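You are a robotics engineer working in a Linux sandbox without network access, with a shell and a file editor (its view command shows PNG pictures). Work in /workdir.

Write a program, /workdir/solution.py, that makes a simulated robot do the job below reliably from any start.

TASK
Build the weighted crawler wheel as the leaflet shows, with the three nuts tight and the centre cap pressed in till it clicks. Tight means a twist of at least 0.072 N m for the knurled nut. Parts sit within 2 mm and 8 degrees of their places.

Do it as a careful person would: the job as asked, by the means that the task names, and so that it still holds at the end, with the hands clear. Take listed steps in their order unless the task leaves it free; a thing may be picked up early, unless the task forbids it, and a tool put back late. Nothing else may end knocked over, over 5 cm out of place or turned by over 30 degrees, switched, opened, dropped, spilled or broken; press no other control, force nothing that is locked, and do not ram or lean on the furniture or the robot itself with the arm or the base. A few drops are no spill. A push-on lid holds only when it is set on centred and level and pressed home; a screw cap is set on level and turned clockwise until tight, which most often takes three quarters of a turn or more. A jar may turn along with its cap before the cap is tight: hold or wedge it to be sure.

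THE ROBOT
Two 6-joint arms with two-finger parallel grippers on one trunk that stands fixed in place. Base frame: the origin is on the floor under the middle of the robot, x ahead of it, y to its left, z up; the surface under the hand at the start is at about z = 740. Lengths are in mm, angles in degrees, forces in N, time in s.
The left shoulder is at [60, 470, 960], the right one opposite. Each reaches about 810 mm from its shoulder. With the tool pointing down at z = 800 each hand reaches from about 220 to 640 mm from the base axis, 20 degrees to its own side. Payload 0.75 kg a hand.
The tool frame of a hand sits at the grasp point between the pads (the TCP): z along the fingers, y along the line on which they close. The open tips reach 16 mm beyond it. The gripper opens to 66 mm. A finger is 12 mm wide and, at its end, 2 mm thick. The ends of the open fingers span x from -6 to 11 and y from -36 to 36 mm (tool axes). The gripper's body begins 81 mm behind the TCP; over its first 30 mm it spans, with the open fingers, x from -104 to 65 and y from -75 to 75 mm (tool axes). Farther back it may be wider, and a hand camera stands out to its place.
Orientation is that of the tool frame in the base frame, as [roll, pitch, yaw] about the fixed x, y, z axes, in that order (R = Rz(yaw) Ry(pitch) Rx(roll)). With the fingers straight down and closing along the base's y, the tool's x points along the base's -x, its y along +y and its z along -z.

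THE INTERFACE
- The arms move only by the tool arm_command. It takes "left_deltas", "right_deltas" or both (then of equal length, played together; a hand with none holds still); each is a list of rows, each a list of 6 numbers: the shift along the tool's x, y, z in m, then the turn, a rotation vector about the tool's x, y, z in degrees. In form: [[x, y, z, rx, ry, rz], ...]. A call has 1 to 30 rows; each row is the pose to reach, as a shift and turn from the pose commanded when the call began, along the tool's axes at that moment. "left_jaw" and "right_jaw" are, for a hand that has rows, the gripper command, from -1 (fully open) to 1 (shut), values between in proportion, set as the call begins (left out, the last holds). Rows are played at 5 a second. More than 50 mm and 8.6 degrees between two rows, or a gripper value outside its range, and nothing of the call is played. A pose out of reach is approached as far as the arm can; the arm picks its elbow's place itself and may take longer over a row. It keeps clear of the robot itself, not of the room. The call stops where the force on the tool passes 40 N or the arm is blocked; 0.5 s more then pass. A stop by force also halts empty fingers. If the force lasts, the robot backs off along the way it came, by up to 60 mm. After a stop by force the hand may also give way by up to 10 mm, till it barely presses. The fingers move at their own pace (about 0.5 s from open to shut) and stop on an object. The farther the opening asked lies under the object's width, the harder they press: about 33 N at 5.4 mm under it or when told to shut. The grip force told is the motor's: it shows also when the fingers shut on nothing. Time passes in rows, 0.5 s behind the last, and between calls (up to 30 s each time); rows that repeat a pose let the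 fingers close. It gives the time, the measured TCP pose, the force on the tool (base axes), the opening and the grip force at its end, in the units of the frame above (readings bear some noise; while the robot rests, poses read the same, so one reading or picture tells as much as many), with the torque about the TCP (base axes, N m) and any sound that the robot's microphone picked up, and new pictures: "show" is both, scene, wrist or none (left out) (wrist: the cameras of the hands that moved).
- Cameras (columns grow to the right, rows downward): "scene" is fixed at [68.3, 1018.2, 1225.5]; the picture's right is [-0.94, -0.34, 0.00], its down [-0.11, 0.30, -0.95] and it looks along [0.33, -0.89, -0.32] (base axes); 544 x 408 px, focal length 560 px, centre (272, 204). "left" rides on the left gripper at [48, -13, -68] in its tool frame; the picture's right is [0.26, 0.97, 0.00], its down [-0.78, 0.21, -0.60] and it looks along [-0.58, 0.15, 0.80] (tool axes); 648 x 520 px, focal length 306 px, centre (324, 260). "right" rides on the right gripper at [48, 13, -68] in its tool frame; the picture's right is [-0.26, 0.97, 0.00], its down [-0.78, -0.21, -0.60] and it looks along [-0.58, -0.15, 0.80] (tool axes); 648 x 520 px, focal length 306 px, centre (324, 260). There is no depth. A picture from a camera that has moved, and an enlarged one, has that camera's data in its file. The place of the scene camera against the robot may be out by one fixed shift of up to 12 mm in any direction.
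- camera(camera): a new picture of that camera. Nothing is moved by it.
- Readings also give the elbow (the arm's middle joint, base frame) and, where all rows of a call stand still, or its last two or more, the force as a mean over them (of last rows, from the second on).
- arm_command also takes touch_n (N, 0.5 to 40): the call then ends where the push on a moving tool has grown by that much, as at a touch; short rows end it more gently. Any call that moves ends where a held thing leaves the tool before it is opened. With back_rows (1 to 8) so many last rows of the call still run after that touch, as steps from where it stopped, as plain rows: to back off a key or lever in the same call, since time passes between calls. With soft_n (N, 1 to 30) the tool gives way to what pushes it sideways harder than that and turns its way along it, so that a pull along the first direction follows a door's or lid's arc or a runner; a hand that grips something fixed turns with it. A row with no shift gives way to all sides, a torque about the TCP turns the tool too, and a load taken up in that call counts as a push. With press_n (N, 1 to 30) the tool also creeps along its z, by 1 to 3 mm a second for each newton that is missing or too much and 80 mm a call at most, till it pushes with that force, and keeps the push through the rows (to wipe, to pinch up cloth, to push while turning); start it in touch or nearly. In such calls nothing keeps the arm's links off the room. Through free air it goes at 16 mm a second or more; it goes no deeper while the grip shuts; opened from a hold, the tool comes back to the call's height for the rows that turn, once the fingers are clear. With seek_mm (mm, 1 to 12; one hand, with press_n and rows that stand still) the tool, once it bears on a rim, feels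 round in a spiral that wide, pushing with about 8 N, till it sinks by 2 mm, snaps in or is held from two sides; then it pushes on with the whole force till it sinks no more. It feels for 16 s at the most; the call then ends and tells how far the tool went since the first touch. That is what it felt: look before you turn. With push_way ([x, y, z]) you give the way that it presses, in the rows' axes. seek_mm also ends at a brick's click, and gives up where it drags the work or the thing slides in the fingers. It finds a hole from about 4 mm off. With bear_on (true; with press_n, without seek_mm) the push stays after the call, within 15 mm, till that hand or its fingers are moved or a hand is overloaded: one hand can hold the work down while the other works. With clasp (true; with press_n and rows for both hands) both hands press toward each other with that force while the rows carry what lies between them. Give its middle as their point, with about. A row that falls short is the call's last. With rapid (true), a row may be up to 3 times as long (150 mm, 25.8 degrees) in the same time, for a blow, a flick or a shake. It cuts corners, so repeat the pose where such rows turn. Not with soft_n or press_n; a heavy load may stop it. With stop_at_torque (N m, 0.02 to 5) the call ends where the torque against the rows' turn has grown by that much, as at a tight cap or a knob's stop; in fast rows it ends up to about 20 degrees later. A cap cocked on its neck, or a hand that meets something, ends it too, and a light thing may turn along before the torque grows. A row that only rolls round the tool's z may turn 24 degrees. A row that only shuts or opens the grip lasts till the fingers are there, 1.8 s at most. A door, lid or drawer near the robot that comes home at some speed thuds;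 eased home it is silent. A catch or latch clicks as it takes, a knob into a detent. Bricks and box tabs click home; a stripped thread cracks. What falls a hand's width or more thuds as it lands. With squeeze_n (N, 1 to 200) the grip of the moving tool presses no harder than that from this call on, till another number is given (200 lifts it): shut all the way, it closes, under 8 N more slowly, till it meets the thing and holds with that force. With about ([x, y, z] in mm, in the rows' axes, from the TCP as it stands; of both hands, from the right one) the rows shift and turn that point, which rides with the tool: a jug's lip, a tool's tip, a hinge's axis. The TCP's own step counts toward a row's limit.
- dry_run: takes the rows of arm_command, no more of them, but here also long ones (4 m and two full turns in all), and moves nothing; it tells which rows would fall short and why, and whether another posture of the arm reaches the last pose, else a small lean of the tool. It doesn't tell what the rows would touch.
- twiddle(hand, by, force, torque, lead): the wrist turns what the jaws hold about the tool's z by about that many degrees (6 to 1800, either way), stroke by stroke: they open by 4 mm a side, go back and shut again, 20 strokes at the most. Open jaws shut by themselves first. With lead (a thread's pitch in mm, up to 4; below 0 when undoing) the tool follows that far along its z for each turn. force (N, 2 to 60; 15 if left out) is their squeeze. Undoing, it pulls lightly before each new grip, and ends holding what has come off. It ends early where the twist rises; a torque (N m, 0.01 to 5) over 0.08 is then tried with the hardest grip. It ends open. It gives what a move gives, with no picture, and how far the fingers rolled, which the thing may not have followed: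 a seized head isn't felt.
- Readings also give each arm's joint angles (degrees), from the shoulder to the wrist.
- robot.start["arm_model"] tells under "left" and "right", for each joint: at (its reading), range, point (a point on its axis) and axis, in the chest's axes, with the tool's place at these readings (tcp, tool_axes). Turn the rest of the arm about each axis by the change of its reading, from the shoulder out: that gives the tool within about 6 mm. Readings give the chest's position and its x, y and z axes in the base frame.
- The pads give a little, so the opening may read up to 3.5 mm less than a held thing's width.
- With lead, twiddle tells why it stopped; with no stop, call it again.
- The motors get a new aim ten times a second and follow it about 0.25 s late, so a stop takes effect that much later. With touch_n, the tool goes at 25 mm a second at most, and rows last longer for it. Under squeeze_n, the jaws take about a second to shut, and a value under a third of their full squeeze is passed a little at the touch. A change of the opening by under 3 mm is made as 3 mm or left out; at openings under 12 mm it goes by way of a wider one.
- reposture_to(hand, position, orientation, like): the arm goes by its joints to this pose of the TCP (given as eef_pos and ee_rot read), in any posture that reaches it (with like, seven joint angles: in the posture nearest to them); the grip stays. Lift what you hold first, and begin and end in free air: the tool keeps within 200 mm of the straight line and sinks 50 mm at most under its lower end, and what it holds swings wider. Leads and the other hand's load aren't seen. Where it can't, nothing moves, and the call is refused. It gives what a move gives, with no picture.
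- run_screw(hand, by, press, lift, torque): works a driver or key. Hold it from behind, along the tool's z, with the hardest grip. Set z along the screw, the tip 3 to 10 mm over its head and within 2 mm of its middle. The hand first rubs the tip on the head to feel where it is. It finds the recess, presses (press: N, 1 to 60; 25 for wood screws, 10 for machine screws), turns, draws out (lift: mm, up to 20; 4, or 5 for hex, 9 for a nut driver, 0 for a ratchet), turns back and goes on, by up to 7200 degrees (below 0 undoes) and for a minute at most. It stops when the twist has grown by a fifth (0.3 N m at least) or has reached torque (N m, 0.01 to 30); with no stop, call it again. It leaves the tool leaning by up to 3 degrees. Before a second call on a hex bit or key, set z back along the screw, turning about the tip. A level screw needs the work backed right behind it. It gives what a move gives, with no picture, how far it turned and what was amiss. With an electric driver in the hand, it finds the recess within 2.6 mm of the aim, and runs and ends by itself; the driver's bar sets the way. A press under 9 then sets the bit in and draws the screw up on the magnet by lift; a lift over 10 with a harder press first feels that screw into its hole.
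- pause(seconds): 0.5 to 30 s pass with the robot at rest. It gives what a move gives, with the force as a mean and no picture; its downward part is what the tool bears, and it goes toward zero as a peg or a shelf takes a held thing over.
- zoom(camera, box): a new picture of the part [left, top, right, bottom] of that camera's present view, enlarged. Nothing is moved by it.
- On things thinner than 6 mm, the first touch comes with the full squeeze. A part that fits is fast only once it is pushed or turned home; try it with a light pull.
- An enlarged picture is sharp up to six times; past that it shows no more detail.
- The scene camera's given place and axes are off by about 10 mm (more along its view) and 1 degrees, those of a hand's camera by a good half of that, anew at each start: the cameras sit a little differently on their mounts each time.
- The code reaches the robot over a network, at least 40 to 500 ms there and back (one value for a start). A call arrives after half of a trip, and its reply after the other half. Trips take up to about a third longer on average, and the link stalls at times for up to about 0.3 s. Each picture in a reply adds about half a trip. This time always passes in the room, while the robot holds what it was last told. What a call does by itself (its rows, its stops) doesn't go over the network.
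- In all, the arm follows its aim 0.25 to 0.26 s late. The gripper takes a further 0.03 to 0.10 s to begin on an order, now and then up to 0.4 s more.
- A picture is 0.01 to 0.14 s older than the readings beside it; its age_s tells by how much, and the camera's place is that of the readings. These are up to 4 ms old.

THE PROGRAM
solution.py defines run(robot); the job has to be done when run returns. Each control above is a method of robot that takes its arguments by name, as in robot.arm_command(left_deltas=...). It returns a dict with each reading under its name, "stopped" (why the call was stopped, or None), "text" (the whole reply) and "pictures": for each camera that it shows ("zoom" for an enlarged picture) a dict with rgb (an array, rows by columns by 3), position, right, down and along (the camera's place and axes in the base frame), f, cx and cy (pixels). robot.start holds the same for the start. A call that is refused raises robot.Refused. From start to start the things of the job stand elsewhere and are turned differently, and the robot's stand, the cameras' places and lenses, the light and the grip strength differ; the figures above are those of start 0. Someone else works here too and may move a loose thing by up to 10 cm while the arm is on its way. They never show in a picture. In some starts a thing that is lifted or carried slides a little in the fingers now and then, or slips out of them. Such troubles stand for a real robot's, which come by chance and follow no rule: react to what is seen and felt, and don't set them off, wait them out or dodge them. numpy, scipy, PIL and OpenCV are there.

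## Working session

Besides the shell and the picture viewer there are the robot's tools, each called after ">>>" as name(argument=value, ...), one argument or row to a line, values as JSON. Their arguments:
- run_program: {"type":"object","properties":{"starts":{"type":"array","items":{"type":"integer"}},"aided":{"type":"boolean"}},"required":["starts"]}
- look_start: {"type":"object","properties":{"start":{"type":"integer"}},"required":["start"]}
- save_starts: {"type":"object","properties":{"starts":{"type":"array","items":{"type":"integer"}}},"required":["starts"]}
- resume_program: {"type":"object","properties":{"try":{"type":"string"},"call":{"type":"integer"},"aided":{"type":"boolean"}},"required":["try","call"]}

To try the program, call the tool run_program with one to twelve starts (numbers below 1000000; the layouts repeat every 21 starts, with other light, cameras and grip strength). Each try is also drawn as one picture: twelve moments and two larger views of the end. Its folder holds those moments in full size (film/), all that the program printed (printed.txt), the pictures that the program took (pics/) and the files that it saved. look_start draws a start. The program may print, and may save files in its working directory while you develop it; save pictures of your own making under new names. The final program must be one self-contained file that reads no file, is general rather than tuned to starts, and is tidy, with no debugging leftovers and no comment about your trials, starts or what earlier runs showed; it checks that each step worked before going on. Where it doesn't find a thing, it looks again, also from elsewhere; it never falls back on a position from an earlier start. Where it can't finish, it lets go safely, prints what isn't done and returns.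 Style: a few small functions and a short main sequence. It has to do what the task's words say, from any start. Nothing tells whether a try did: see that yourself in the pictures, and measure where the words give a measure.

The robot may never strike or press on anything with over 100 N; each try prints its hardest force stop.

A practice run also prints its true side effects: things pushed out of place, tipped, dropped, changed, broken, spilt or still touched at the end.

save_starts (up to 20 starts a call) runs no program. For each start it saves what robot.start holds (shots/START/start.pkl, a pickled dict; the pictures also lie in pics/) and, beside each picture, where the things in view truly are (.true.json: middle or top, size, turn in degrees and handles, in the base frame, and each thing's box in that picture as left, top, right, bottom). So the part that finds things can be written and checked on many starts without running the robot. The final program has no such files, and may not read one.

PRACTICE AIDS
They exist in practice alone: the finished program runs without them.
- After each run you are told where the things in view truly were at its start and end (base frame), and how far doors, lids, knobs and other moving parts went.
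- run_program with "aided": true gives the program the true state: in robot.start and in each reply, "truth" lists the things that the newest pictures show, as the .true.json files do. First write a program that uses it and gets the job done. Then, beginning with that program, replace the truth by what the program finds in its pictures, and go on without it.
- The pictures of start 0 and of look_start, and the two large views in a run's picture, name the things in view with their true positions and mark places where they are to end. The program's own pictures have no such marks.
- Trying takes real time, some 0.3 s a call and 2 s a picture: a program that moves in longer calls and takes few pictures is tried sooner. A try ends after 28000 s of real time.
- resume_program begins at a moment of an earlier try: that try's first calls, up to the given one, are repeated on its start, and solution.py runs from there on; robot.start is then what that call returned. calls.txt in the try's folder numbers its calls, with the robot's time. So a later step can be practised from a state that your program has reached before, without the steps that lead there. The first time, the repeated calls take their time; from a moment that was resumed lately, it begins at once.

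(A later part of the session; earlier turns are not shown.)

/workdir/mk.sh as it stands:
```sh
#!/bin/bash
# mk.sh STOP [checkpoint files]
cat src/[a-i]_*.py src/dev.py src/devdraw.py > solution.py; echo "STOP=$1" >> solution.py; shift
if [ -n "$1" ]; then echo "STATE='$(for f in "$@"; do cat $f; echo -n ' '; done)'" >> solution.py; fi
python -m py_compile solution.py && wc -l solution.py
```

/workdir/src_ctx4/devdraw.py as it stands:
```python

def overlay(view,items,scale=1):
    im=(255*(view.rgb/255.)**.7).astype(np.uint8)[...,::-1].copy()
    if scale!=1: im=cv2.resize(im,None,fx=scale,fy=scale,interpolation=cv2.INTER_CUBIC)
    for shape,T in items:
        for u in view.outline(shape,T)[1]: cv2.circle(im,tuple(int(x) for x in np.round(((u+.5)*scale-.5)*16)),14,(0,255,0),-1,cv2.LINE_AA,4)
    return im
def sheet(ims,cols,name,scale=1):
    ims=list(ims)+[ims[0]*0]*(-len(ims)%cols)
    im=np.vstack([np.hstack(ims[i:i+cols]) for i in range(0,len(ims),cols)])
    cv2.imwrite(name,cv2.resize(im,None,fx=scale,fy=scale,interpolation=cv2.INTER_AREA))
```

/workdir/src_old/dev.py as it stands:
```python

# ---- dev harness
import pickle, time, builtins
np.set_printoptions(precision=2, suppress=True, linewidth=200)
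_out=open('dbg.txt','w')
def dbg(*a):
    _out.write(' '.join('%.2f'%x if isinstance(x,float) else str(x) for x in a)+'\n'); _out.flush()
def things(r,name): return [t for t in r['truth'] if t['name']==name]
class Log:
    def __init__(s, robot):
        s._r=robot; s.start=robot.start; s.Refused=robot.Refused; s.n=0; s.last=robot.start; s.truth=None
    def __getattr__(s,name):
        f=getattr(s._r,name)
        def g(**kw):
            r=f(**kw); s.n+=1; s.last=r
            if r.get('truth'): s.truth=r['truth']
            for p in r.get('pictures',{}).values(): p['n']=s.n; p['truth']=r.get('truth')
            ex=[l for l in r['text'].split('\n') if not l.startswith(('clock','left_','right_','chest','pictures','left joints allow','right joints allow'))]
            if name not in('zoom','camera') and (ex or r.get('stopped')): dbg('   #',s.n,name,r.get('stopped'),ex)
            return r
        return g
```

```bash
cd /workdir && ./mk.sh 99 && rm -rf src_ctx5 && cp -r src src_ctx5
```

```text
1613 solution.py
```

>>> run_program(
  starts=[105,106,107,108,109,110,113,117,118,120,122,124],
  aided=true,
)

```text
start 105: the program ran to its end; ended at 1982 s after 761 calls; force stops 0; side effects: none; picture: runs/030_start105/film.png
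truly, at the start (base frame, mm): wheel barrel middle [568.0, -83.0, 765.0], turned -81.0 degrees; brass slug middle [506.0, 118.0, 762.0], turned -89.0 degrees; brass slug middle [533.0, -192.0, 755.0], turned 91.0 degrees; brass slug middle [550.0, 63.0, 762.0], turned 147.0 degrees; brass slug middle [514.0, -154.0, 755.0], turned 52.0 degrees; brass slug middle [584.0, 31.0, 762.0], turned 30.0 degrees; brass slug middle [477.0, -70.0, 755.0], turned -99.0 degrees; hex hub middle [600.0, 144.0, 760.0], turned 173.0 degrees; spoked face middle [466.0, 282.0, 747.0], turned -108.0 degrees; crawler tyre middle [590.0, -288.0, 768.0], turned -86.0 degrees; bead ring middle [464.0, -288.0, 757.0], turned -92.0 degrees; knurled nut middle [436.0, -503.0, 745.0], turned 152.0 degrees; knurled nut middle [316.0, -277.0, 745.0], turned 169.0 degrees; knurled nut middle [279.0, -330.0, 745.0], turned -46.0 degrees; centre cap middle [437.0, -445.0, 755.0], turned 78.0 degrees; wheel weight board middle [536.0, 108.0, 747.0], turned -89.0 degrees
truly, at the end (base frame, mm): wheel barrel middle [326.0, 17.0, 765.0], turned -70.0 degrees; brass slug middle [343.0, 14.0, 759.0], turned -146.0 degrees; brass slug middle [331.0, 1.0, 759.0], turned 93.0 degrees; brass slug middle [337.0, 31.0, 759.0], turned 147.0 degrees; brass slug middle [314.0, 4.0, 759.0], turned -19.0 degrees; brass slug middle [308.0, 21.0, 759.0], turned -24.0 degrees; brass slug middle [320.0, 34.0, 759.0], turned -122.0 degrees; hex hub middle [325.0, 17.0, 757.0], turned 110.0 degrees; spoked face middle [325.0, 17.0, 773.0], turned 169.0 degrees; crawler tyre middle [326.0, 17.0, 762.0], turned -111.0 degrees; bead ring middle [326.0, 17.0, 783.0], turned -70.0 degrees; knurled nut middle [322.0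, -5.0, 791.0], turned 140.0 degrees; knurled nut middle [348.0, 25.0, 791.0], turned -78.0 degrees; knurled nut middle [308.0, 32.0, 791.0], turned -129.0 degrees; centre cap middle [325.0, 17.0, 785.0], turned 177.0 degrees; wheel tyre board middle [530.0, -345.0, 747.0], turned -92.0 degrees
The wheel is built.

start 106: the program ran to its end; ended at 1410 s after 612 calls; force stops 0; side effects: none; picture: runs/030_start106/film.png
truly, at the start (base frame, mm): wheel barrel middle [532.0, -50.0, 765.0], turned -105.0 degrees; brass slug middle [498.0, 179.0, 762.0], turned -90.0 degrees; brass slug middle [459.0, -155.0, 755.0], turned -13.0 degrees; brass slug middle [413.0, 127.0, 762.0], turned 22.0 degrees; brass slug middle [470.0, -28.0, 755.0], turned -154.0 degrees; brass slug middle [324.0, 135.0, 755.0], turned 110.0 degrees; brass slug middle [499.0, 14.0, 755.0], turned 35.0 degrees; hex hub middle [418.0, 227.0, 760.0], turned -18.0 degrees; spoked face middle [476.0, 331.0, 747.0], turned -124.0 degrees; crawler tyre middle [577.0, -229.0, 768.0], turned 8.0 degrees; bead ring middle [460.0, -246.0, 757.0], turned -90.0 degrees; knurled nut middle [630.0, -500.0, 746.0], turned -13.0 degrees; knurled nut middle [660.0, -120.0, 745.0], turned -72.0 degrees; knurled nut middle [380.0, -328.0, 745.0], turned -103.0 degrees; centre cap middle [401.0, -160.0, 748.0], turned -113.0 degrees; wheel tyre board middle [528.0, -301.0, 747.0], turned -90.0 degrees
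truly, at the end (base frame, mm): wheel barrel middle [312.0, -3.0, 765.0], turned -13.0 degrees; brass slug middle [295.0, 0.0, 759.0], turned -159.0 degrees; brass slug middle [307.0, 13.0, 759.0], turned -25.0 degrees; brass slug middle [318.0, -20.0, 759.0], turned 72.0 degrees; brass slug middle [329.0, -7.0, 759.0], turned -112.0 degrees; brass slug middle [301.0, -17.0, 759.0], turned 126.0 degrees; brass slug middle [324.0, 10.0, 759.0], turned 107.0 degrees; hex hub middle [312.0, -4.0, 757.0], turned -12.0 degrees; spoked face middle [312.0, -4.0, 773.0], turned -132.0 degrees; crawler tyre middle [312.0, -3.0, 762.0], turned 40.0 degrees; bead ring middle [312.0, -3.0, 783.0], turned -13.0 degrees; knurled nut middle [290.0, -10.0, 791.0], turned -88.0 degrees; knurled nut middle [660.0, -120.0, 745.0], turned -72.0 degrees; knurled nut middle [380.0, -328.0, 745.0], turned -103.0 degrees; centre cap middle [401.0, -160.0, 748.0], turned -113.0 degrees; wheel tyre board middle [528.0, -301.0, 747.0], turned -90.0 degrees
Stopped, as a nut is not tight yet. Not done: tighten a nut; fit a knurled nut; tighten a nut; fit a knurled nut; tighten a nut; fit a centre cap

start 107: the program ran to its end; ended at 2016 s after 806 calls; force stops 0; side effects: none; picture: runs/030_start107/film.png
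truly, at the start (base frame, mm): wheel barrel middle [546.0, -16.0, 765.0], turned -77.0 degrees; brass slug middle [498.0, 229.0, 762.0], turned -90.0 degrees; brass slug middle [667.0, 287.0, 755.0], turned 95.0 degrees; brass slug middle [324.0, 249.0, 755.0], turned 26.0 degrees; brass slug middle [414.0, 108.0, 762.0], turned -85.0 degrees; brass slug middle [542.0, 272.0, 762.0], turned 97.0 degrees; brass slug middle [390.0, 39.0, 755.0], turned 50.0 degrees; hex hub middle [541.0, 48.0, 753.0], turned 36.0 degrees; spoked face middle [397.0, 375.0, 747.0], turned 180.0 degrees; crawler tyre middle [350.0, -116.0, 761.0], turned -2.0 degrees; bead ring middle [460.0, -196.0, 757.0], turned -90.0 degrees; knurled nut middle [461.0, -95.0, 745.0], turned 79.0 degrees; knurled nut middle [392.0, -30.0, 745.0], turned 68.0 degrees; knurled nut middle [474.0, 31.0, 745.0], turned 76.0 degrees; centre cap middle [556.0, -392.0, 748.0], turned 31.0 degrees; wheel weight board middle [528.0, 219.0, 747.0], turned -90.0 degrees
truly, at the end (base frame, mm): wheel barrel middle [351.0, 15.0, 765.0], turned -63.0 degrees; brass slug middle [368.0, 14.0, 759.0], turned -153.0 degrees; brass slug middle [358.0, -1.0, 759.0], turned -157.0 degrees; brass slug middle [343.0, 30.0, 759.0], turned -115.0 degrees; brass slug middle [333.0, 16.0, 759.0], turned -121.0 degrees; brass slug middle [341.0, 0.0, 759.0], turned 61.0 degrees; brass slug middle [360.0, 29.0, 759.0], turned 63.0 degrees; hex hub middle [351.0, 15.0, 757.0], turned -125.0 degrees; spoked face middle [350.0, 15.0, 773.0], turned 177.0 degrees; crawler tyre middle [351.0, 15.0, 762.0], turned -62.0 degrees; bead ring middle [351.0, 15.0, 783.0], turned -63.0 degrees; knurled nut middle [332.0, 27.0,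 791.0], turned -100.0 degrees; knurled nut middle [349.0, -8.0, 791.0], turned 137.0 degrees; knurled nut middle [371.0, 25.0, 791.0], turned 141.0 degrees; centre cap middle [350.0, 15.0, 785.0], turned -53.0 degrees; wheel tyre board middle [528.0, -251.0, 747.0], turned -90.0 degrees
The wheel is built.

start 108: the program ran to its end; ended at 1300 s after 564 calls; force stops 0; side effects: none; picture: runs/030_start108/film.png
truly, at the start (base frame, mm): wheel barrel middle [556.0, -10.0, 765.0], turned -80.0 degrees; brass slug middle [498.0, 229.0, 762.0], turned -90.0 degrees; brass slug middle [402.0, -6.0, 755.0], turned 155.0 degrees; brass slug middle [382.0, 367.0, 755.0], turned 136.0 degrees; brass slug middle [395.0, -46.0, 755.0], turned 103.0 degrees; brass slug middle [462.0, 315.0, 762.0], turned -158.0 degrees; brass slug middle [425.0, 309.0, 762.0], turned -177.0 degrees; hex hub middle [387.0, 232.0, 746.0], turned 83.0 degrees; spoked face middle [588.0, 154.0, 754.0], turned 165.0 degrees; crawler tyre middle [576.0, -127.0, 768.0], turned -179.0 degrees; bead ring middle [464.0, -177.0, 757.0], turned -87.0 degrees; knurled nut middle [333.0, -187.0, 745.0], turned 63.0 degrees; knurled nut middle [621.0, -378.0, 745.0], turned 122.0 degrees; knurled nut middle [536.0, -374.0, 745.0], turned 143.0 degrees; centre cap middle [350.0, -143.0, 748.0], turned -176.0 degrees; wheel tyre board middle [534.0, -228.0, 747.0], turned -87.0 degrees
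truly, at the end (base frame, mm): wheel barrel middle [322.0, -7.0, 765.0], turned -174.0 degrees; brass slug middle [312.0, 7.0, 759.0], turned 137.0 degrees; brass slug middle [305.0, -9.0, 759.0], turned -167.0 degrees; brass slug middle [333.0, -21.0, 759.0], turned 13.0 degrees; brass slug middle [316.0, -22.0, 759.0], turned 23.0 degrees; brass slug middle [329.0, 10.0, 759.0], turned -170.0 degrees; brass slug middle [340.0, -4.0, 759.0], turned 130.0 degrees; hex hub middle [323.0, -6.0, 757.0], turned 126.0 degrees; spoked face middle [322.0, -6.0, 773.0], turned -54.0 degrees; crawler tyre middle [323.0, -6.0, 762.0], turned 98.0 degrees; bead ring middle [323.0, -7.0, 783.0], turned -54.0 degrees; knurled nut middle [325.0, -30.0, 791.0], turned 128.0 degrees; knurled nut middle [621.0, -378.0, 745.0], turned 122.0 degrees; knurled nut middle [536.0, -374.0, 745.0], turned 143.0 degrees; centre cap middle [350.0, -143.0, 748.0], turned -176.0 degrees; blue phase lead middle [604.0, 417.0, 750.0]
Stopped, as a nut is not tight yet. Not done: tighten a nut; fit a knurled nut; tighten a nut; fit a knurled nut; tighten a nut; fit a centre cap

start 109: the program ran to its end; ended at 500 s after 234 calls; force stops 0; side effects: bl slug5 is still touched; picture: runs/030_start109/film.png
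truly, at the start (base frame, mm): wheel barrel middle [537.0, -3.0, 765.0], turned -89.0 degrees; brass slug middle [499.0, 248.0, 762.0], turned -90.0 degrees; brass slug middle [416.0, 82.0, 755.0], turned -69.0 degrees; brass slug middle [526.0, 307.0, 762.0], turned -135.0 degrees; brass slug middle [513.0, 183.0, 762.0], turned 122.0 degrees; brass slug middle [371.0, -103.0, 755.0], turned -151.0 degrees; brass slug middle [389.0, 221.0, 745.0], turned -89.0 degrees; hex hub middle [580.0, 167.0, 760.0], turned -43.0 degrees; spoked face middle [614.0, 237.0, 754.0], turned -136.0 degrees; crawler tyre middle [580.0, -241.0, 768.0], turned -88.0 degrees; bead ring middle [465.0, -215.0, 757.0], turned -88.0 degrees; knurled nut middle [648.0, -82.0, 745.0], turned -133.0 degrees; knurled nut middle [726.0, -287.0, 745.0], turned 100.0 degrees; knurled nut middle [451.0, -367.0, 752.0], turned 77.0 degrees; centre cap middle [498.0, -118.0, 748.0], turned -24.0 degrees; wheel tyre board middle [535.0, -267.0, 747.0], turned -88.0 degrees
truly, at the end (base frame, mm): wheel barrel middle [333.0, 0.0, 765.0], turned -150.0 degrees; brass slug middle [499.0, 248.0, 762.0], turned -90.0 degrees; brass slug middle [333.0, 18.0, 759.0], turned -104.0 degrees; brass slug middle [513.0, 183.0, 762.0], turned 122.0 degrees; brass slug middle [348.0, 10.0, 759.0], turned -87.0 degrees; brass slug middle [388.0, 222.0, 808.0], turned -89.0 degrees; hex hub middle [333.0, 1.0, 757.0], turned -90.0 degrees; spoked face middle [614.0, 237.0, 754.0], turned -136.0 degrees; crawler tyre middle [580.0, -241.0, 768.0], turned -88.0 degrees; knurled nut middle [648.0, -82.0, 745.0], turned -133.0 degrees; knurled nut middle [726.0, -287.0, 745.0], turned 100.0 degrees; knurled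 nut middle [451.0, -367.0, 752.0], turned 77.0 degrees; centre cap middle [498.0, -118.0, 748.0], turned -24.0 degrees; wheel weight board middle [529.0, 238.0, 747.0], turned -90.0 degrees; blue phase lead middle [604.0, 417.0, 750.0]; wheel tyre board middle [535.0, -267.0, 747.0], turned -88.0 degrees
Stopped, as there is no room to put the brass slug down. Not done: fit a brass slug; fit a brass slug; fit a brass slug; fit a spoked face; fit a tyre; fit a bead ring; fit a knurled nut; tighten a nut; fit a knurled nut; tighten a nut; fit a knurled nut; tighten a nut; fit a centre cap

start 110: the program ran to its end; ended at 1079 s after 572 calls; force stops 0; side effects: none; picture: runs/030_start110/film.png
truly, at the start (base frame, mm): wheel barrel middle [524.0, -23.0, 765.0], turned -103.0 degrees; brass slug middle [499.0, 232.0, 762.0], turned -88.0 degrees; brass slug middle [624.0, 112.0, 762.0], turned 79.0 degrees; brass slug middle [595.0, 174.0, 762.0], turned 79.0 degrees; brass slug middle [598.0, 138.0, 762.0], turned -52.0 degrees; brass slug middle [582.0, 215.0, 762.0], turned 132.0 degrees; brass slug middle [335.0, 83.0, 755.0], turned -79.0 degrees; hex hub middle [644.0, 218.0, 760.0], turned -72.0 degrees; spoked face middle [387.0, 19.0, 747.0], turned -104.0 degrees; crawler tyre middle [574.0, -226.0, 768.0], turned -90.0 degrees; bead ring middle [460.0, -196.0, 757.0], turned -90.0 degrees; knurled nut middle [488.0, -247.0, 752.0], turned 88.0 degrees; knurled nut middle [507.0, -312.0, 752.0], turned -70.0 degrees; knurled nut middle [398.0, -353.0, 746.0], turned -89.0 degrees; centre cap middle [551.0, -378.0, 748.0], turned -94.0 degrees; wheel tyre board middle [528.0, -251.0, 747.0], turned -90.0 degrees
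truly, at the end (base frame, mm): wheel barrel middle [338.0, -2.0, 765.0], turned -44.0 degrees; brass slug middle [342.0, 15.0, 759.0], turned 32.0 degrees; brass slug middle [334.0, -18.0, 759.0], turned -82.0 degrees; brass slug middle [351.0, -14.0, 759.0], turned 152.0 degrees; brass slug middle [482.0, 57.0, 745.0], turned 46.0 degrees; brass slug middle [355.0, 3.0, 759.0], turned -168.0 degrees; brass slug middle [321.0, -6.0, 759.0], turned -75.0 degrees; hex hub middle [338.0, -2.0, 757.0], turned 16.0 degrees; spoked face middle [350.0, 153.0, 747.0], turned -93.0 degrees; crawler tyre middle [574.0, -226.0, 768.0], turned -90.0 degrees; bead ring middle [460.0, -196.0, 757.0], turned -90.0 degrees; knurled nut middle [488.0, -247.0, 752.0], turned 88.0 degrees; knurled nut middle [507.0, -312.0, 752.0], turned -70.0 degrees; knurled nut middle [398.0, -353.0, 746.0], turned -89.0 degrees; centre cap middle [551.0, -378.0, 748.0], turned -94.0 degrees; wheel tyre board middle [528.0, -251.0, 747.0], turned -90.0 degrees
Stopped, as the brass slug could not be got into a good grip. Not done: fit a brass slug; fit a spoked face; fit a tyre; fit a bead ring; fit a knurled nut; tighten a nut; fit a knurled nut; tighten a nut; fit a knurled nut; tighten a nut; fit a centre cap

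start 113: the program ran to its end; ended at 1882 s after 777 calls; force stops 0; side effects: none; picture: runs/030_start113/film.png
truly, at the start (base frame, mm): wheel barrel middle [543.0, -44.0, 765.0], turned -107.0 degrees; brass slug middle [501.0, 214.0, 762.0], turned -90.0 degrees; brass slug middle [436.0, 25.0, 755.0], turned -40.0 degrees; brass slug middle [451.0, 339.0, 745.0], turned 1.0 degrees; brass slug middle [607.0, -67.0, 755.0], turned -110.0 degrees; brass slug middle [646.0, 133.0, 762.0], turned -26.0 degrees; brass slug middle [428.0, 189.0, 762.0], turned -125.0 degrees; hex hub middle [604.0, 288.0, 760.0], turned -41.0 degrees; spoked face middle [412.0, 106.0, 752.0], turned -146.0 degrees; crawler tyre middle [577.0, -312.0, 768.0], turned 0.0 degrees; bead ring middle [435.0, -189.0, 757.0], turned -89.0 degrees; knurled nut middle [455.0, -249.0, 752.0], turned 91.0 degrees; knurled nut middle [388.0, -249.0, 752.0], turned 82.0 degrees; knurled nut middle [426.0, -55.0, 745.0], turned -22.0 degrees; centre cap middle [386.0, 38.0, 748.0], turned -22.0 degrees; wheel weight board middle [531.0, 204.0, 747.0], turned -90.0 degrees
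truly, at the end (base frame, mm): wheel barrel middle [333.0, 17.0, 765.0], turned -49.0 degrees; brass slug middle [322.0, 31.0, 759.0], turned 144.0 degrees; brass slug middle [316.0, 14.0, 759.0], turned 78.0 degrees; brass slug middle [339.0, 34.0, 759.0], turned -7.0 degrees; brass slug middle [327.0, 1.0, 759.0], turned 47.0 degrees; brass slug middle [344.0, 4.0, 759.0], turned -60.0 degrees; brass slug middle [350.0, 21.0, 759.0], turned -175.0 degrees; spoked face middle [333.0, 17.0, 773.0], turned -49.0 degrees; crawler tyre middle [333.0, 17.0, 762.0], turned -4.0 degrees; bead ring middle [333.0, 17.0, 783.0], turned -49.0 degrees; knurled nut middle [351.0, 32.0, 791.0], turned 157.0 degrees; knurled nut middle [338.0, -5.0, 791.0], turned -174.0 degrees; knurled nut middle [312.0, 25.0, 791.0], turned 51.0 degrees; centre cap middle [333.0, 17.0, 785.0], turned 86.0 degrees; wheel tyre board middle [504.0, -244.0, 747.0], turned -89.0 degrees; orange phase lead middle [603.0, -459.0, 750.0]
The wheel is built.

start 117: the program ran to its end; ended at 1474 s after 660 calls; force stops 0; side effects: bl cap is still touched; picture: runs/030_start117/film.png
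truly, at the start (base frame, mm): wheel barrel middle [534.0, -27.0, 765.0], turned -106.0 degrees; brass slug middle [498.0, 229.0, 762.0], turned -90.0 degrees; brass slug middle [412.0, 277.0, 762.0], turned 8.0 degrees; brass slug middle [298.0, 281.0, 755.0], turned 25.0 degrees; brass slug middle [695.0, 273.0, 755.0], turned -178.0 degrees; brass slug middle [584.0, 53.0, 755.0], turned 155.0 degrees; brass slug middle [317.0, 193.0, 755.0], turned -71.0 degrees; hex hub middle [518.0, 303.0, 760.0], turned 9.0 degrees; spoked face middle [616.0, 313.0, 754.0], turned 65.0 degrees; crawler tyre middle [391.0, 0.0, 761.0], turned -88.0 degrees; bead ring middle [462.0, -188.0, 757.0], turned -89.0 degrees; knurled nut middle [557.0, -145.0, 752.0], turned -43.0 degrees; knurled nut middle [509.0, -319.0, 752.0], turned -176.0 degrees; knurled nut middle [423.0, -418.0, 745.0], turned 110.0 degrees; centre cap middle [377.0, -290.0, 748.0], turned 59.0 degrees; wheel weight board middle [528.0, 219.0, 747.0], turned -90.0 degrees
truly, at the end (base frame, mm): wheel barrel middle [349.0, 7.0, 765.0], turned -143.0 degrees; brass slug middle [366.0, 1.0, 759.0], turned 99.0 degrees; brass slug middle [346.0, 25.0, 759.0], turned -162.0 degrees; spoked face middle [348.0, 8.0, 773.0], turned -22.0 degrees; crawler tyre middle [348.0, 7.0, 762.0], turned -90.0 degrees; bead ring middle [349.0, 8.0, 783.0], turned -142.0 degrees; knurled nut middle [358.0, 29.0, 791.0], turned 83.0 degrees; knurled nut middle [363.0, -11.0, 791.0], turned -64.0 degrees; knurled nut middle [326.0, 4.0, 791.0], turned -94.0 degrees; centre cap middle [374.0, -292.0, 809.0], turned 140.0 degrees; wheel tyre board middle [531.0, -243.0, 747.0], turned -89.0 degrees; second lead board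 middle [628.0, -459.0, 743.0], turned -90.0 degrees; wheel weight board middle [528.0, 219.0, 747.0], turned -90.0 degrees; blue phase lead middle [604.0, 417.0, 750.0]; first lead board middle [628.0, 462.0, 743.0], turned -90.0 degrees; orange bullet plug middle [696.0, -437.0, 753.0], turned -90.0 degrees
Stopped, as there is no room to put the centre cap down. Not done: fit a centre cap

start 118: the program ran to its end; ended at 1600 s after 719 calls; force stops 0; side effects: bl cap is still touched; picture: runs/030_start118/film.png
truly, at the start (base frame, mm): wheel barrel middle [542.0, -44.0, 765.0], turned -77.0 degrees; brass slug middle [508.0, 219.0, 762.0], turned -91.0 degrees; brass slug middle [530.0, 26.0, 755.0], turned -67.0 degrees; brass slug middle [365.0, 49.0, 755.0], turned -43.0 degrees; brass slug middle [475.0, 39.0, 755.0], turned 38.0 degrees; brass slug middle [584.0, 283.0, 762.0], turned -179.0 degrees; brass slug middle [398.0, 188.0, 745.0], turned 88.0 degrees; hex hub middle [402.0, 306.0, 746.0], turned 85.0 degrees; spoked face middle [616.0, 129.0, 754.0], turned 158.0 degrees; crawler tyre middle [664.0, -352.0, 767.0], turned -87.0 degrees; bead ring middle [460.0, -196.0, 757.0], turned -90.0 degrees; knurled nut middle [395.0, -222.0, 746.0], turned -90.0 degrees; knurled nut middle [496.0, -298.0, 752.0], turned 173.0 degrees; knurled nut middle [566.0, -351.0, 752.0], turned 153.0 degrees; centre cap middle [618.0, -110.0, 748.0], turned -136.0 degrees; wheel tyre board middle [528.0, -251.0, 747.0], turned -90.0 degrees
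truly, at the end (base frame, mm): wheel barrel middle [340.0, 0.0, 765.0], turned -62.0 degrees; brass slug middle [349.0, 15.0, 759.0], turned -48.0 degrees; brass slug middle [323.0, 1.0, 759.0], turned 133.0 degrees; spoked face middle [340.0, 0.0, 773.0], turned 59.0 degrees; crawler tyre middle [341.0, 0.0, 762.0], turned 11.0 degrees; bead ring middle [340.0, 0.0, 783.0], turned -61.0 degrees; knurled nut middle [321.0, 12.0, 793.0], turned 163.0 degrees; knurled nut middle [340.0, -23.0, 791.0], turned 20.0 degrees; knurled nut middle [361.0, 11.0, 791.0], turned 150.0 degrees; centre cap middle [619.0, -109.0, 814.0], turned 143.0 degrees; wheel tyre board middle [528.0, -251.0, 747.0], turned -90.0 degrees; leaflet middle [804.0, -13.0, 873.0], turned -87.0 degrees; blue phase lead middle [604.0, 417.0, 750.0]; wheel weight board middle [537.0, 208.0, 747.0], turned -91.0 degrees; yellow phase lead middle [603.0, 507.0, 750.0]; orange bullet plug middle [696.0, -438.0, 753.0], turned -90.0 degrees
Stopped, as there is no room to put the centre cap down. Not done: fit a centre cap

start 120: the program ran to its end; ended at 1743 s after 769 calls; force stops 0; side effects: none; picture: runs/030_start120/film.png
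truly, at the start (base frame, mm): wheel barrel middle [530.0, -42.0, 765.0], turned -82.0 degrees; brass slug middle [498.0, 179.0, 762.0], turned -90.0 degrees; brass slug middle [574.0, 180.0, 762.0], turned -24.0 degrees; brass slug middle [324.0, 45.0, 755.0], turned -116.0 degrees; brass slug middle [642.0, 31.0, 755.0], turned 8.0 degrees; brass slug middle [467.0, -66.0, 755.0], turned -70.0 degrees; brass slug middle [548.0, 301.0, 745.0], turned -1.0 degrees; hex hub middle [468.0, -120.0, 753.0], turned -153.0 degrees; spoked face middle [658.0, 222.0, 752.0], turned -149.0 degrees; crawler tyre middle [584.0, -239.0, 768.0], turned 161.0 degrees; bead ring middle [457.0, -243.0, 757.0], turned -92.0 degrees; knurled nut middle [647.0, -89.0, 745.0], turned -111.0 degrees; knurled nut middle [452.0, -296.0, 752.0], turned -56.0 degrees; knurled nut middle [577.0, -119.0, 745.0], turned -136.0 degrees; centre cap middle [517.0, -467.0, 750.0], turned 75.0 degrees; wheel weight board middle [528.0, 169.0, 747.0], turned -90.0 degrees
truly, at the end (base frame, mm): wheel barrel middle [336.0, 0.0, 765.0], turned -36.0 degrees; brass slug middle [351.0, 7.0, 759.0], turned -6.0 degrees; brass slug middle [322.0, 11.0, 759.0], turned 26.0 degrees; brass slug middle [350.0, -10.0, 759.0], turned -50.0 degrees; brass slug middle [320.0, -7.0, 759.0], turned 5.0 degrees; brass slug middle [338.0, 18.0, 759.0], turned -1.0 degrees; brass slug middle [335.0, -17.0, 759.0], turned 87.0 degrees; spoked face middle [336.0, 0.0, 773.0], turned 84.0 degrees; crawler tyre middle [335.0, 0.0, 762.0], turned 20.0 degrees; bead ring middle [336.0, 0.0, 783.0], turned 84.0 degrees; knurled nut middle [345.0, -21.0, 791.0], turned -83.0 degrees; knurled nut middle [349.0,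 19.0, 791.0], turned 174.0 degrees; knurled nut middle [313.0, 3.0, 791.0], turned -68.0 degrees; centre cap middle [336.0, 0.0, 785.0], turned 103.0 degrees; wheel tyre board middle [524.0, -300.0, 747.0], turned -92.0 degrees; blue phase lead middle [604.0, 367.0, 750.0]
The wheel is built.

start 122: the program ran to its end; ended at 2056 s after 843 calls; force stops 0; side effects: none; picture: runs/030_start122/film.png
truly, at the start (base frame, mm): wheel barrel middle [565.0, 8.0, 765.0], turned -73.0 degrees; brass slug middle [500.0, 239.0, 762.0], turned -90.0 degrees; brass slug middle [283.0, 169.0, 755.0], turned -20.0 degrees; brass slug middle [475.0, 117.0, 762.0], turned -164.0 degrees; brass slug middle [606.0, 302.0, 762.0], turned 90.0 degrees; brass slug middle [437.0, 46.0, 755.0], turned -57.0 degrees; brass slug middle [468.0, 368.0, 745.0], turned 180.0 degrees; hex hub middle [390.0, 355.0, 753.0], turned 10.0 degrees; spoked face middle [608.0, 184.0, 754.0], turned -77.0 degrees; crawler tyre middle [574.0, -226.0, 768.0], turned -90.0 degrees; bead ring middle [460.0, -196.0, 757.0], turned -90.0 degrees; knurled nut middle [370.0, 23.0, 745.0], turned 42.0 degrees; knurled nut middle [653.0, -129.0, 746.0], turned 139.0 degrees; centre cap middle [573.0, -98.0, 748.0], turned 100.0 degrees; wheel tyre board middle [528.0, -251.0, 747.0], turned -90.0 degrees; wheel weight board middle [530.0, 228.0, 747.0], turned -90.0 degrees
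truly, at the end (base frame, mm): wheel barrel middle [345.0, 22.0, 765.0], turned -147.0 degrees; brass slug middle [329.0, 30.0, 759.0], turned 167.0 degrees; brass slug middle [345.0, 4.0, 759.0], turned 129.0 degrees; brass slug middle [359.0, 32.0, 759.0], turned -176.0 degrees; brass slug middle [344.0, 39.0, 759.0], turned 163.0 degrees; brass slug middle [360.0, 14.0, 759.0], turned -119.0 degrees; brass slug middle [330.0, 12.0, 759.0], turned 101.0 degrees; hex hub middle [345.0, 22.0, 757.0], turned -27.0 degrees; spoked face middle [344.0, 21.0, 773.0], turned 92.0 degrees; crawler tyre middle [344.0, 21.0, 762.0], turned -73.0 degrees; bead ring middle [345.0, 21.0, 783.0], turned -28.0 degrees; knurled nut middle [357.0, 2.0, 791.0], turned 109.0 degrees; knurled nut middle [355.0, 42.0, 791.0], turned 32.0 degrees; knurled nut middle [653.0, -129.0, 746.0], turned 139.0 degrees; centre cap middle [573.0, -98.0, 748.0], turned 100.0 degrees; wheel tyre board middle [528.0, -251.0, 747.0], turned -90.0 degrees
Stopped, as a nut is not tight yet. Not done: tighten a nut; fit a knurled nut; tighten a nut; fit a centre cap

start 124: the program ran to its end; ended at 1897 s after 862 calls; force stops 0; side effects: none; picture: runs/030_start124/film.png
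truly, at the start (base frame, mm): wheel barrel middle [529.0, -10.0, 765.0], turned -68.0 degrees; brass slug middle [498.0, 229.0, 762.0], turned -90.0 degrees; brass slug middle [594.0, 277.0, 762.0], turned 24.0 degrees; brass slug middle [519.0, 283.0, 762.0], turned -75.0 degrees; brass slug middle [586.0, 107.0, 762.0], turned 70.0 degrees; brass slug middle [471.0, 330.0, 762.0], turned -106.0 degrees; brass slug middle [590.0, 75.0, 755.0], turned -160.0 degrees; hex hub middle [583.0, 203.0, 760.0], turned 18.0 degrees; spoked face middle [445.0, 236.0, 754.0], turned 96.0 degrees; crawler tyre middle [564.0, -223.0, 768.0], turned -101.0 degrees; bead ring middle [458.0, -171.0, 757.0], turned -101.0 degrees; knurled nut middle [446.0, -304.0, 752.0], turned -150.0 degrees; knurled nut middle [476.0, -328.0, 752.0], turned -37.0 degrees; knurled nut middle [402.0, -122.0, 746.0], turned 82.0 degrees; centre cap middle [556.0, -392.0, 748.0], turned 48.0 degrees; wheel tyre board middle [514.0, -238.0, 747.0], turned -101.0 degrees
truly, at the end (base frame, mm): wheel barrel middle [341.0, 1.0, 765.0], turned -160.0 degrees; brass slug middle [358.0, 7.0, 759.0], turned -23.0 degrees; brass slug middle [328.0, 13.0, 759.0], turned -34.0 degrees; brass slug middle [344.0, 18.0, 759.0], turned -126.0 degrees; hex hub middle [341.0, 1.0, 757.0], turned 140.0 degrees; spoked face middle [341.0, 1.0, 773.0], turned 80.0 degrees; crawler tyre middle [341.0, 1.0, 762.0], turned -93.0 degrees; bead ring middle [341.0, 1.0, 783.0], turned -161.0 degrees; knurled nut middle [349.0, -21.0, 791.0], turned 68.0 degrees; knurled nut middle [356.0, 18.0, 791.0], turned 48.0 degrees; knurled nut middle [382.0, -103.0, 746.0], turned 139.0 degrees; centre cap middle [556.0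, -392.0, 748.0], turned 48.0 degrees; wheel tyre board middle [514.0, -238.0, 747.0], turned -101.0 degrees; blue phase lead middle [604.0, 417.0, 750.0]; wheel weight board middle [528.0, 219.0, 747.0], turned -90.0 degrees; orange phase lead middle [604.0, -459.0, 750.0]
Stopped, as the knurled nut could not be got into a good grip. Not done: fit a knurled nut; tighten a nut; fit a centre cap
```

```bash
cd /workdir; for s in 105 106 107 108 109 110 113 117 118 120 122 124; do echo "== $s"; grep -E "TROUBLE|tight|SITS.*False" runs/030_start$s/dbg.txt | cut -c1-130; done
```

```text
== 105
[424 970s c40]    tight False True
[424 970s c40] !!!! TROUBLE a nut is not tight yet Traceback (most recent call last):
  File "solution.py", line 1459, in tighten
    raise Trouble('a nut is not tight yet')
<run_path>.Trouble: a nut is not tight yet
[487 1151s c42]    tight True True
[543 1332s c45]    tight False True
[543 1332s c45] !!!! TROUBLE a nut is not tight yet Traceback (most recent call last):
  File "solution.py", line 1459, in tighten
    raise Trouble('a nut is not tight yet')
<run_path>.Trouble: a nut is not tight yet
[588 1469s c47]    tight False True
[588 1469s c47] !!!! TROUBLE a nut is not tight yet Traceback (most recent call last):
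  File "solution.py", line 1459, in tighten
    raise Trouble('a nut is not tight yet')
<run_path>.Trouble: a nut is not tight yet
[619 1562s c50]    tight True True
[688 1774s c54]    tight False True
[688 1774s c54] !!!! TROUBLE a nut is not tight yet Traceback (most recent call last):
  File "solution.py", line 1459, in tighten
    raise Trouble('a nut is not tight yet')
<run_path>.Trouble: a nut is not tight yet
[725 1892s c57]    tight True True
== 106
[479 1029s c41]    tight False True
[479 1029s c41] !!!! TROUBLE a nut is not tight yet Traceback (most recent call last):
  File "solution.py", line 1459, in tighten
    raise Trouble('a nut is not tight yet')
<run_path>.Trouble: a nut is not tight yet
[503 1093s c43]    tight False True
[503 1093s c43] !!!! TROUBLE a nut is not tight yet Traceback (most recent call last):
  File "solution.py", line 1459, in tighten
    raise Trouble('a nut is not tight yet')
<run_path>.Trouble: a nut is not tight yet
[527 1163s c45]    tight False True
[527 1163s c45] !!!! TROUBLE a nut is not tight yet Traceback (most recent call last):
  File "solution.py", line 1459, in tighten
    raise Trouble('a nut is not tight yet')
<run_path>.Trouble: a nut is not tight yet
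[553 1234s c47]    tight False True
[553 1234s c47] !!!! TROUBLE a nut is not tight yet Traceback (most recent call last):
  File "solution.py", line 1459, in tighten
    raise Trouble('a nut is not tight yet')
<run_path>.Trouble: a nut is not tight yet
[578 1301s c49]    tight False True
[578 1301s c49] !!!! TROUBLE a nut is not tight yet Traceback (most recent call last):
  File "solution.py", line 1459, in tighten
    raise Trouble('a nut is not tight yet')
<run_path>.Trouble: a nut is not tight yet
[611 1405s c52]    tight False True
[611 1405s c52] !!!! TROUBLE a nut is not tight yet Traceback (most recent call last):
  File "solution.py", line 1459, in tighten
    raise Trouble('a nut is not tight yet')
<run_path>.Trouble: a nut is not tight yet
== 107
[446 984s c39]    tight False False
[446 984s c39] !!!! TROUBLE a nut is not tight yet Traceback (most recent call last):
  File "solution.py", line 1459, in tighten
    raise Trouble('a nut is not tight yet')
<run_path>.Trouble: a nut is not tight yet
[487 1113s c41]    tight False True
[487 1113s c41] !!!! TROUBLE a nut is not tight yet Traceback (most recent call last):
  File "solution.py", line 1459, in tighten
    raise Trouble('a nut is not tight yet')
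<run_path>.Trouble: a nut is not tight yet
[529 1236s c43]    tight False True
[529 1236s c43] !!!! TROUBLE a nut is not tight yet Traceback (most recent call last):
  File "solution.py", line 1459, in tighten
    raise Trouble('a nut is not tight yet')
<run_path>.Trouble: a nut is not tight yet
[560 1324s c45]    tight False True
[560 1324s c45] !!!! TROUBLE a nut is not tight yet Traceback (most recent call last):
  File "solution.py", line 1459, in tighten
    raise Trouble('a nut is not tight yet')
<run_path>.Trouble: a nut is not tight yet
[591 1408s c46]    tight True True
[654 1598s c50]    tight False True
[654 1598s c50] !!!! TROUBLE a nut is not tight yet Traceback (most recent call last):
  File "solution.py", line 1459, in tighten
    raise Trouble('a nut is not tight yet')
<run_path>.Trouble: a nut is not tight yet
[688 1693s c52]    tight True True
[762 1907s c56]    tight True True
== 108
[427 892s c38]    tight False True
[427 892s c38] !!!! TROUBLE a nut is not tight yet Traceback (most recent call last):
  File "solution.py", line 1459, in tighten
    raise Trouble('a nut is not tight yet')
<run_path>.Trouble: a nut is not tight yet
[462 1011s c40]    tight False True
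[462 1011s c40] !!!! TROUBLE a nut is not tight yet Traceback (most recent call last):
  File "solution.py", line 1459, in tighten
    raise Trouble('a nut is not tight yet')
<run_path>.Trouble: a nut is not tight yet
[487 1080s c42]    tight False True
[487 1080s c42] !!!! TROUBLE a nut is not tight yet Traceback (most recent call last):
  File "solution.py", line 1459, in tighten
    raise Trouble('a nut is not tight yet')
<run_path>.Trouble: a nut is not tight yet
[512 1148s c44]    tight False True
[512 1148s c44] !!!! TROUBLE a nut is not tight yet Traceback (most recent call last):
  File "solution.py", line 1459, in tighten
    raise Trouble('a nut is not tight yet')
<run_path>.Trouble: a nut is not tight yet
[538 1220s c46]    tight False True
[538 1220s c46] !!!! TROUBLE a nut is not tight yet Traceback (most recent call last):
  File "solution.py", line 1459, in tighten
    raise Trouble('a nut is not tight yet')
<run_path>.Trouble: a nut is not tight yet
[562 1288s c48]    tight False True
[562 1288s c48] !!!! TROUBLE a nut is not tight yet Traceback (most recent call last):
  File "solution.py", line 1459, in tighten
    raise Trouble('a nut is not tight yet')
<run_path>.Trouble: a nut is not tight yet
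== 109
[234 500s c20] !!!! TROUBLE there is no room to put the brass slug down Traceback (most recent call last):
[234 500s c20] !!!! TROUBLE there is no room to put the brass slug down Traceback (most recent call last):
[234 500s c21] !!!! TROUBLE there is no room to put the brass slug down Traceback (most recent call last):
[234 500s c21] !!!! TROUBLE there is no room to put the brass slug down Traceback (most recent call last):
[234 500s c21] !!!! TROUBLE there is no room to put the brass slug down Traceback (most recent call last):
[234 500s c21] !!!! TROUBLE there is no room to put the brass slug down Traceback (most recent call last):
== 110
[235 454s c22] !!!! TROUBLE the left arm was stopped (stopped in row 4 (left hand): the held thing left the tool; the commanded po
[321 611s c30] !!!! TROUBLE the brass slug is not where it was Traceback (most recent call last):
[382 729s c35] !!!! TROUBLE the brass slug could not be got into a good grip Traceback (most recent call last):
[429 816s c38] !!!! TROUBLE the brass slug could not be got into a good grip Traceback (most recent call last):
[477 904s c40] !!!! TROUBLE the brass slug could not be got into a good grip Traceback (most recent call last):
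[524 989s c43] !!!! TROUBLE the brass slug could not be got into a good grip Traceback (most recent call last):
[571 1075s c46] !!!! TROUBLE the brass slug could not be got into a good grip Traceback (most recent call last):
== 113
[497 1090s c38]    tight True True
[555 1266s c41]    tight False True
[555 1266s c41] !!!! TROUBLE a nut is not tight yet Traceback (most recent call last):
  File "solution.py", line 1459, in tighten
    raise Trouble('a nut is not tight yet')
<run_path>.Trouble: a nut is not tight yet
[591 1392s c44]    tight False True
[591 1392s c44] !!!! TROUBLE a nut is not tight yet Traceback (most recent call last):
  File "solution.py", line 1459, in tighten
    raise Trouble('a nut is not tight yet')
<run_path>.Trouble: a nut is not tight yet
[624 1485s c46]    tight True True
[723 1756s c50]    tight True True
[735 1785s c52] !!!! TROUBLE the centre cap is not where it was Traceback (most recent call last):
== 117
[447 915s c38]    tight True True
[552 1170s c41]    tight True True
[622 1378s c44]    tight False True
[622 1378s c44] !!!! TROUBLE a nut is not tight yet Traceback (most recent call last):
  File "solution.py", line 1459, in tighten
    raise Trouble('a nut is not tight yet')
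<run_path>.Trouble: a nut is not tight yet
[652 1456s c46]    tight True True
[660 1474s c47] !!!! TROUBLE there is no room to put the centre cap down Traceback (most recent call last):
[660 1474s c47] !!!! TROUBLE there is no room to put the centre cap down Traceback (most recent call last):
[660 1474s c47] !!!! TROUBLE there is no room to put the centre cap down Traceback (most recent call last):
[660 1474s c47] !!!! TROUBLE there is no room to put the centre cap down Traceback (most recent call last):
[660 1474s c47] !!!! TROUBLE there is no room to put the centre cap down Traceback (most recent call last):
[660 1474s c47] !!!! TROUBLE there is no room to put the centre cap down Traceback (most recent call last):
== 118
[484 947s c41]    tight False True
[484 947s c41] !!!! TROUBLE a nut is not tight yet Traceback (most recent call last):
  File "solution.py", line 1459, in tighten
    raise Trouble('a nut is not tight yet')
<run_path>.Trouble: a nut is not tight yet
[528 1060s c43]    tight True True
[605 1268s c47]    tight True True
[678 1489s c50]    tight False True
[678 1489s c50] !!!! TROUBLE a nut is not tight yet Traceback (most recent call last):
  File "solution.py", line 1459, in tighten
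    raise Trouble('a nut is not tight yet')
<run_path>.Trouble: a nut is not tight yet
[711 1580s c53]    tight True True
[719 1600s c53] !!!! TROUBLE there is no room to put the centre cap down Traceback (most recent call last):
[719 1600s c53] !!!! TROUBLE there is no room to put the centre cap down Traceback (most recent call last):
[719 1600s c53] !!!! TROUBLE there is no room to put the centre cap down Traceback (most recent call last):
[719 1600s c53] !!!! TROUBLE there is no room to put the centre cap down Traceback (most recent call last):
[719 1600s c54] !!!! TROUBLE there is no room to put the centre cap down Traceback (most recent call last):
[719 1600s c54] !!!! TROUBLE there is no room to put the centre cap down Traceback (most recent call last):
== 120
[115 175s c14] !!!! TROUBLE the right arm was stopped (stopped in row 8 (right hand): the held thing left the tool; the commanded 
[463 975s c39]    tight False True
[463 975s c39] !!!! TROUBLE a nut is not tight yet Traceback (most recent call last):
  File "solution.py", line 1459, in tighten
    raise Trouble('a nut is not tight yet')
<run_path>.Trouble: a nut is not tight yet
[509 1095s c41]    tight True True
[629 1370s c45]    tight True True
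[716 1611s c49]    tight False True
[716 1611s c49] !!!! TROUBLE a nut is not tight yet Traceback (most recent call last):
  File "solution.py", line 1459, in tighten
    raise Trouble('a nut is not tight yet')
<run_path>.Trouble: a nut is not tight yet
[748 1698s c52]    tight True True
== 122
[367 774s c38] !!!! TROUBLE no brass slug is to be seen Traceback (most recent call last):
[442 945s c45] !!!! TROUBLE the right arm was stopped (stopped in row 7 (right hand): the held thing left the tool; the commanded 
[551 1236s c51]    tight False True
[551 1236s c51] !!!! TROUBLE a nut is not tight yet Traceback (most recent call last):
  File "solution.py", line 1459, in tighten
    raise Trouble('a nut is not tight yet')
<run_path>.Trouble: a nut is not tight yet
[575 1299s c53]    tight False True
[575 1299s c53] !!!! TROUBLE a nut is not tight yet Traceback (most recent call last):
  File "solution.py", line 1459, in tighten
    raise Trouble('a nut is not tight yet')
<run_path>.Trouble: a nut is not tight yet
[606 1378s c55]    tight False True
[606 1378s c55] !!!! TROUBLE a nut is not tight yet Traceback (most recent call last):
  File "solution.py", line 1459, in tighten
    raise Trouble('a nut is not tight yet')
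<run_path>.Trouble: a nut is not tight yet
[636 1458s c57]    tight True True
[692 1624s c60]    tight False True
[692 1624s c60] !!!! TROUBLE a nut is not tight yet Traceback (most recent call last):
  File "solution.py", line 1459, in tighten
    raise Trouble('a nut is not tight yet')
<run_path>.Trouble: a nut is not tight yet
[733 1744s c63]    tight False True
[733 1744s c63] !!!! TROUBLE a nut is not tight yet Traceback (most recent call last):
  File "solution.py", line 1459, in tighten
    raise Trouble('a nut is not tight yet')
<run_path>.Trouble: a nut is not tight yet
[763 1827s c65]    tight False True
[763 1827s c65] !!!! TROUBLE a nut is not tight yet Traceback (most recent call last):
  File "solution.py", line 1459, in tighten
    raise Trouble('a nut is not tight yet')
<run_path>.Trouble: a nut is not tight yet
[787 1897s c67]    tight False True
[787 1897s c67] !!!! TROUBLE a nut is not tight yet Traceback (most recent call last):
  File "solution.py", line 1459, in tighten
    raise Trouble('a nut is not tight yet')
<run_path>.Trouble: a nut is not tight yet
[817 1980s c69]    tight False True
[817 1980s c69] !!!! TROUBLE a nut is not tight yet Traceback (most recent call last):
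  File "solution.py", line 1459, in tighten
    raise Trouble('a nut is not tight yet')
<run_path>.Trouble: a nut is not tight yet
[842 2049s c71]    tight False True
[842 2049s c71] !!!! TROUBLE a nut is not tight yet Traceback (most recent call last):
  File "solution.py", line 1459, in tighten
    raise Trouble('a nut is not tight yet')
<run_path>.Trouble: a nut is not tight yet
== 124
[355 686s c37] !!!! TROUBLE the knurled nut is not where it was Traceback (most recent call last):
[431 885s c41]    tight False True
[431 885s c41] !!!! TROUBLE a nut is not tight yet Traceback (most recent call last):
  File "solution.py", line 1459, in tighten
    raise Trouble('a nut is not tight yet')
<run_path>.Trouble: a nut is not tight yet
[477 1013s c43]    tight True True
[543 1201s c47]    tight False True
[543 1201s c47] !!!! TROUBLE a nut is not tight yet Traceback (most recent call last):
  File "solution.py", line 1459, in tighten
    raise Trouble('a nut is not tight yet')
<run_path>.Trouble: a nut is not tight yet
[568 1273s c48]    tight False True
[568 1273s c48] !!!! TROUBLE a nut is not tight yet Traceback (most recent call last):
  File "solution.py", line 1459, in tighten
    raise Trouble('a nut is not tight yet')
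<run_path>.Trouble: a nut is not tight yet
[593 1344s c50]    tight False True
[593 1344s c50] !!!! TROUBLE a nut is not tight yet Traceback (most recent call last):
  File "solution.py", line 1459, in tighten
    raise Trouble('a nut is not tight yet')
<run_path>.Trouble: a nut is not tight yet
[624 1425s c52]    tight True True
[643 1467s c61] !!!! TROUBLE the knurled nut is not where it was Traceback (most recent call last):
[659 1493s c67] !!!! TROUBLE the knurled nut is not where it was Traceback (most recent call last):
[719 1622s c74] !!!! TROUBLE the knurled nut could not be got into a good grip Traceback (most recent call last):
[767 1715s c77] !!!! TROUBLE the knurled nut could not be got into a good grip Traceback (most recent call last):
[815 1809s c80] !!!! TROUBLE the knurled nut could not be got into a good grip Traceback (most recent call last):
[861 1894s c83] !!!! TROUBLE the knurled nut could not be got into a good grip Traceback (most recent call last):
```

```bash
cd /workdir
grep -E '^\[' runs/030_start106/dbg.txt | awk -F'[][ ]' '$2>=420 && $2<=505' | grep -vE "descend|lifted|  sits|observe" | cut -c1-190
```

```text
[421 892s c40]    stroke 149.51 11.20 [ 0.28  0.68 -0.05]  [353.84 -14.7  790.14]
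[425 902s c40]    stroke 149.88 11.20 [ 1.22  0.4  -1.66]  [353.83 -14.7  790.24]
[429 911s c41]    stroke 149.82 11.20 [-0.68  1.07 -0.3 ]  [354.03 -14.81 790.14]
[433 921s c41]    stroke 149.81 11.20 [ 1.    0.11 -0.16]  [354.03 -14.81 790.24]
[437 930s c41]    stroke 149.65 11.20 [-1.    0.67 -0.51]  [354.03 -14.81 790.14]
[441 940s c41]    stroke 149.58 11.20 [-0.47 -0.11 -1.33]  [354.03 -14.71 790.15]
[445 949s c41]    stroke 149.70 11.20 [-1.85  0.37 -0.97]  [354.03 -14.81 790.14]
[449 958s c41]    stroke 149.78 11.20 [-0.72 -0.4  -1.77]  [354.71 -16.75 786.18]
[453 970s c41]    stroke 149.61 11.20 [-1.95  0.27 -2.38]  [354.74 -16.83 786.2 ]
[457 979s c41]    stroke 149.74 11.20 [-1.    0.09 -1.66]  [353.72 -16.22 786.19]
[461 989s c41]    stroke 149.90 11.60 [-2.03  0.76 -4.48]  [353.78 -16.33 786.2 ]
[465 999s c41]    stroke 148.69 10.00 [ 3.06  2.01 -2.86]  [351.34 -15.3  786.29]
[469 1007s c41]    # arm_command stopped in row 5 (left hand): the held thing left the tool; the commanded pose is now the measured one ['stopped in row 5 (left hand): the held thing left th
[469 1007s c41]    stroke 66.53 0.00 [ 1.87  3.95 -4.42] stopped in row 5 (left hand): the held thing left the tool;  [354.02 -15.9  786.33]
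[479 1029s c41]    wheel 8 0.73 [323.69  -4.82 740.05] 0.54 [-5.99 -3.31 -0.07] [-0.11 -0.35  8.02]
[479 1029s c41]    tight False True
[479 1029s c41] !!!! TROUBLE a nut is not tight yet Traceback (most recent call last):
[482 1038s c41]    wheel 30 0.78 [322.67  -4.89 739.85] 0.52 [-1.02 -0.07 -0.19] [-0.72  0.67 -0.37]
[482 1038s c42] hold -9.03 76 128.55 right 20 150 [ 38.28  61.19  64.    60.7   83.03 -34.55] 64.00 -43.24 r 23.99
[485 1049s c42]    press 5 10.20 [345.45 -16.31 786.28]
[486 1051s c42]    press 9 12.80 [345.33 -16.14 786.28]
[487 1054s c42]    press 12 15.10 [345.32 -16.06 786.28]
[490 1061s c43]    wheel 8 0.71 [324.14  -4.7  739.66] 0.53 [ 1.47  0.19 -0.19] [ 0.69 -0.72 -0.55]
[493 1071s c43]    # arm_command stopped in row 8 (left hand): the held thing left the tool; the commanded pose is now the measured one ['stopped in row 8 (left hand): the held thing left th
[493 1071s c43]    stroke 99.45 0.00 [ 8.86  3.65 -2.38] stopped in row 8 (left hand): the held thing left the tool;  [343.12 -14.23 786.45]
[503 1093s c43]    wheel 8 0.69 [320.85  -3.22 740.34] 0.21 [-3.28  1.48  0.68] [-0.3   0.35  0.66]
[503 1093s c43]    tight False True
[503 1093s c43] !!!! TROUBLE a nut is not tight yet Traceback (most recent call last):
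```

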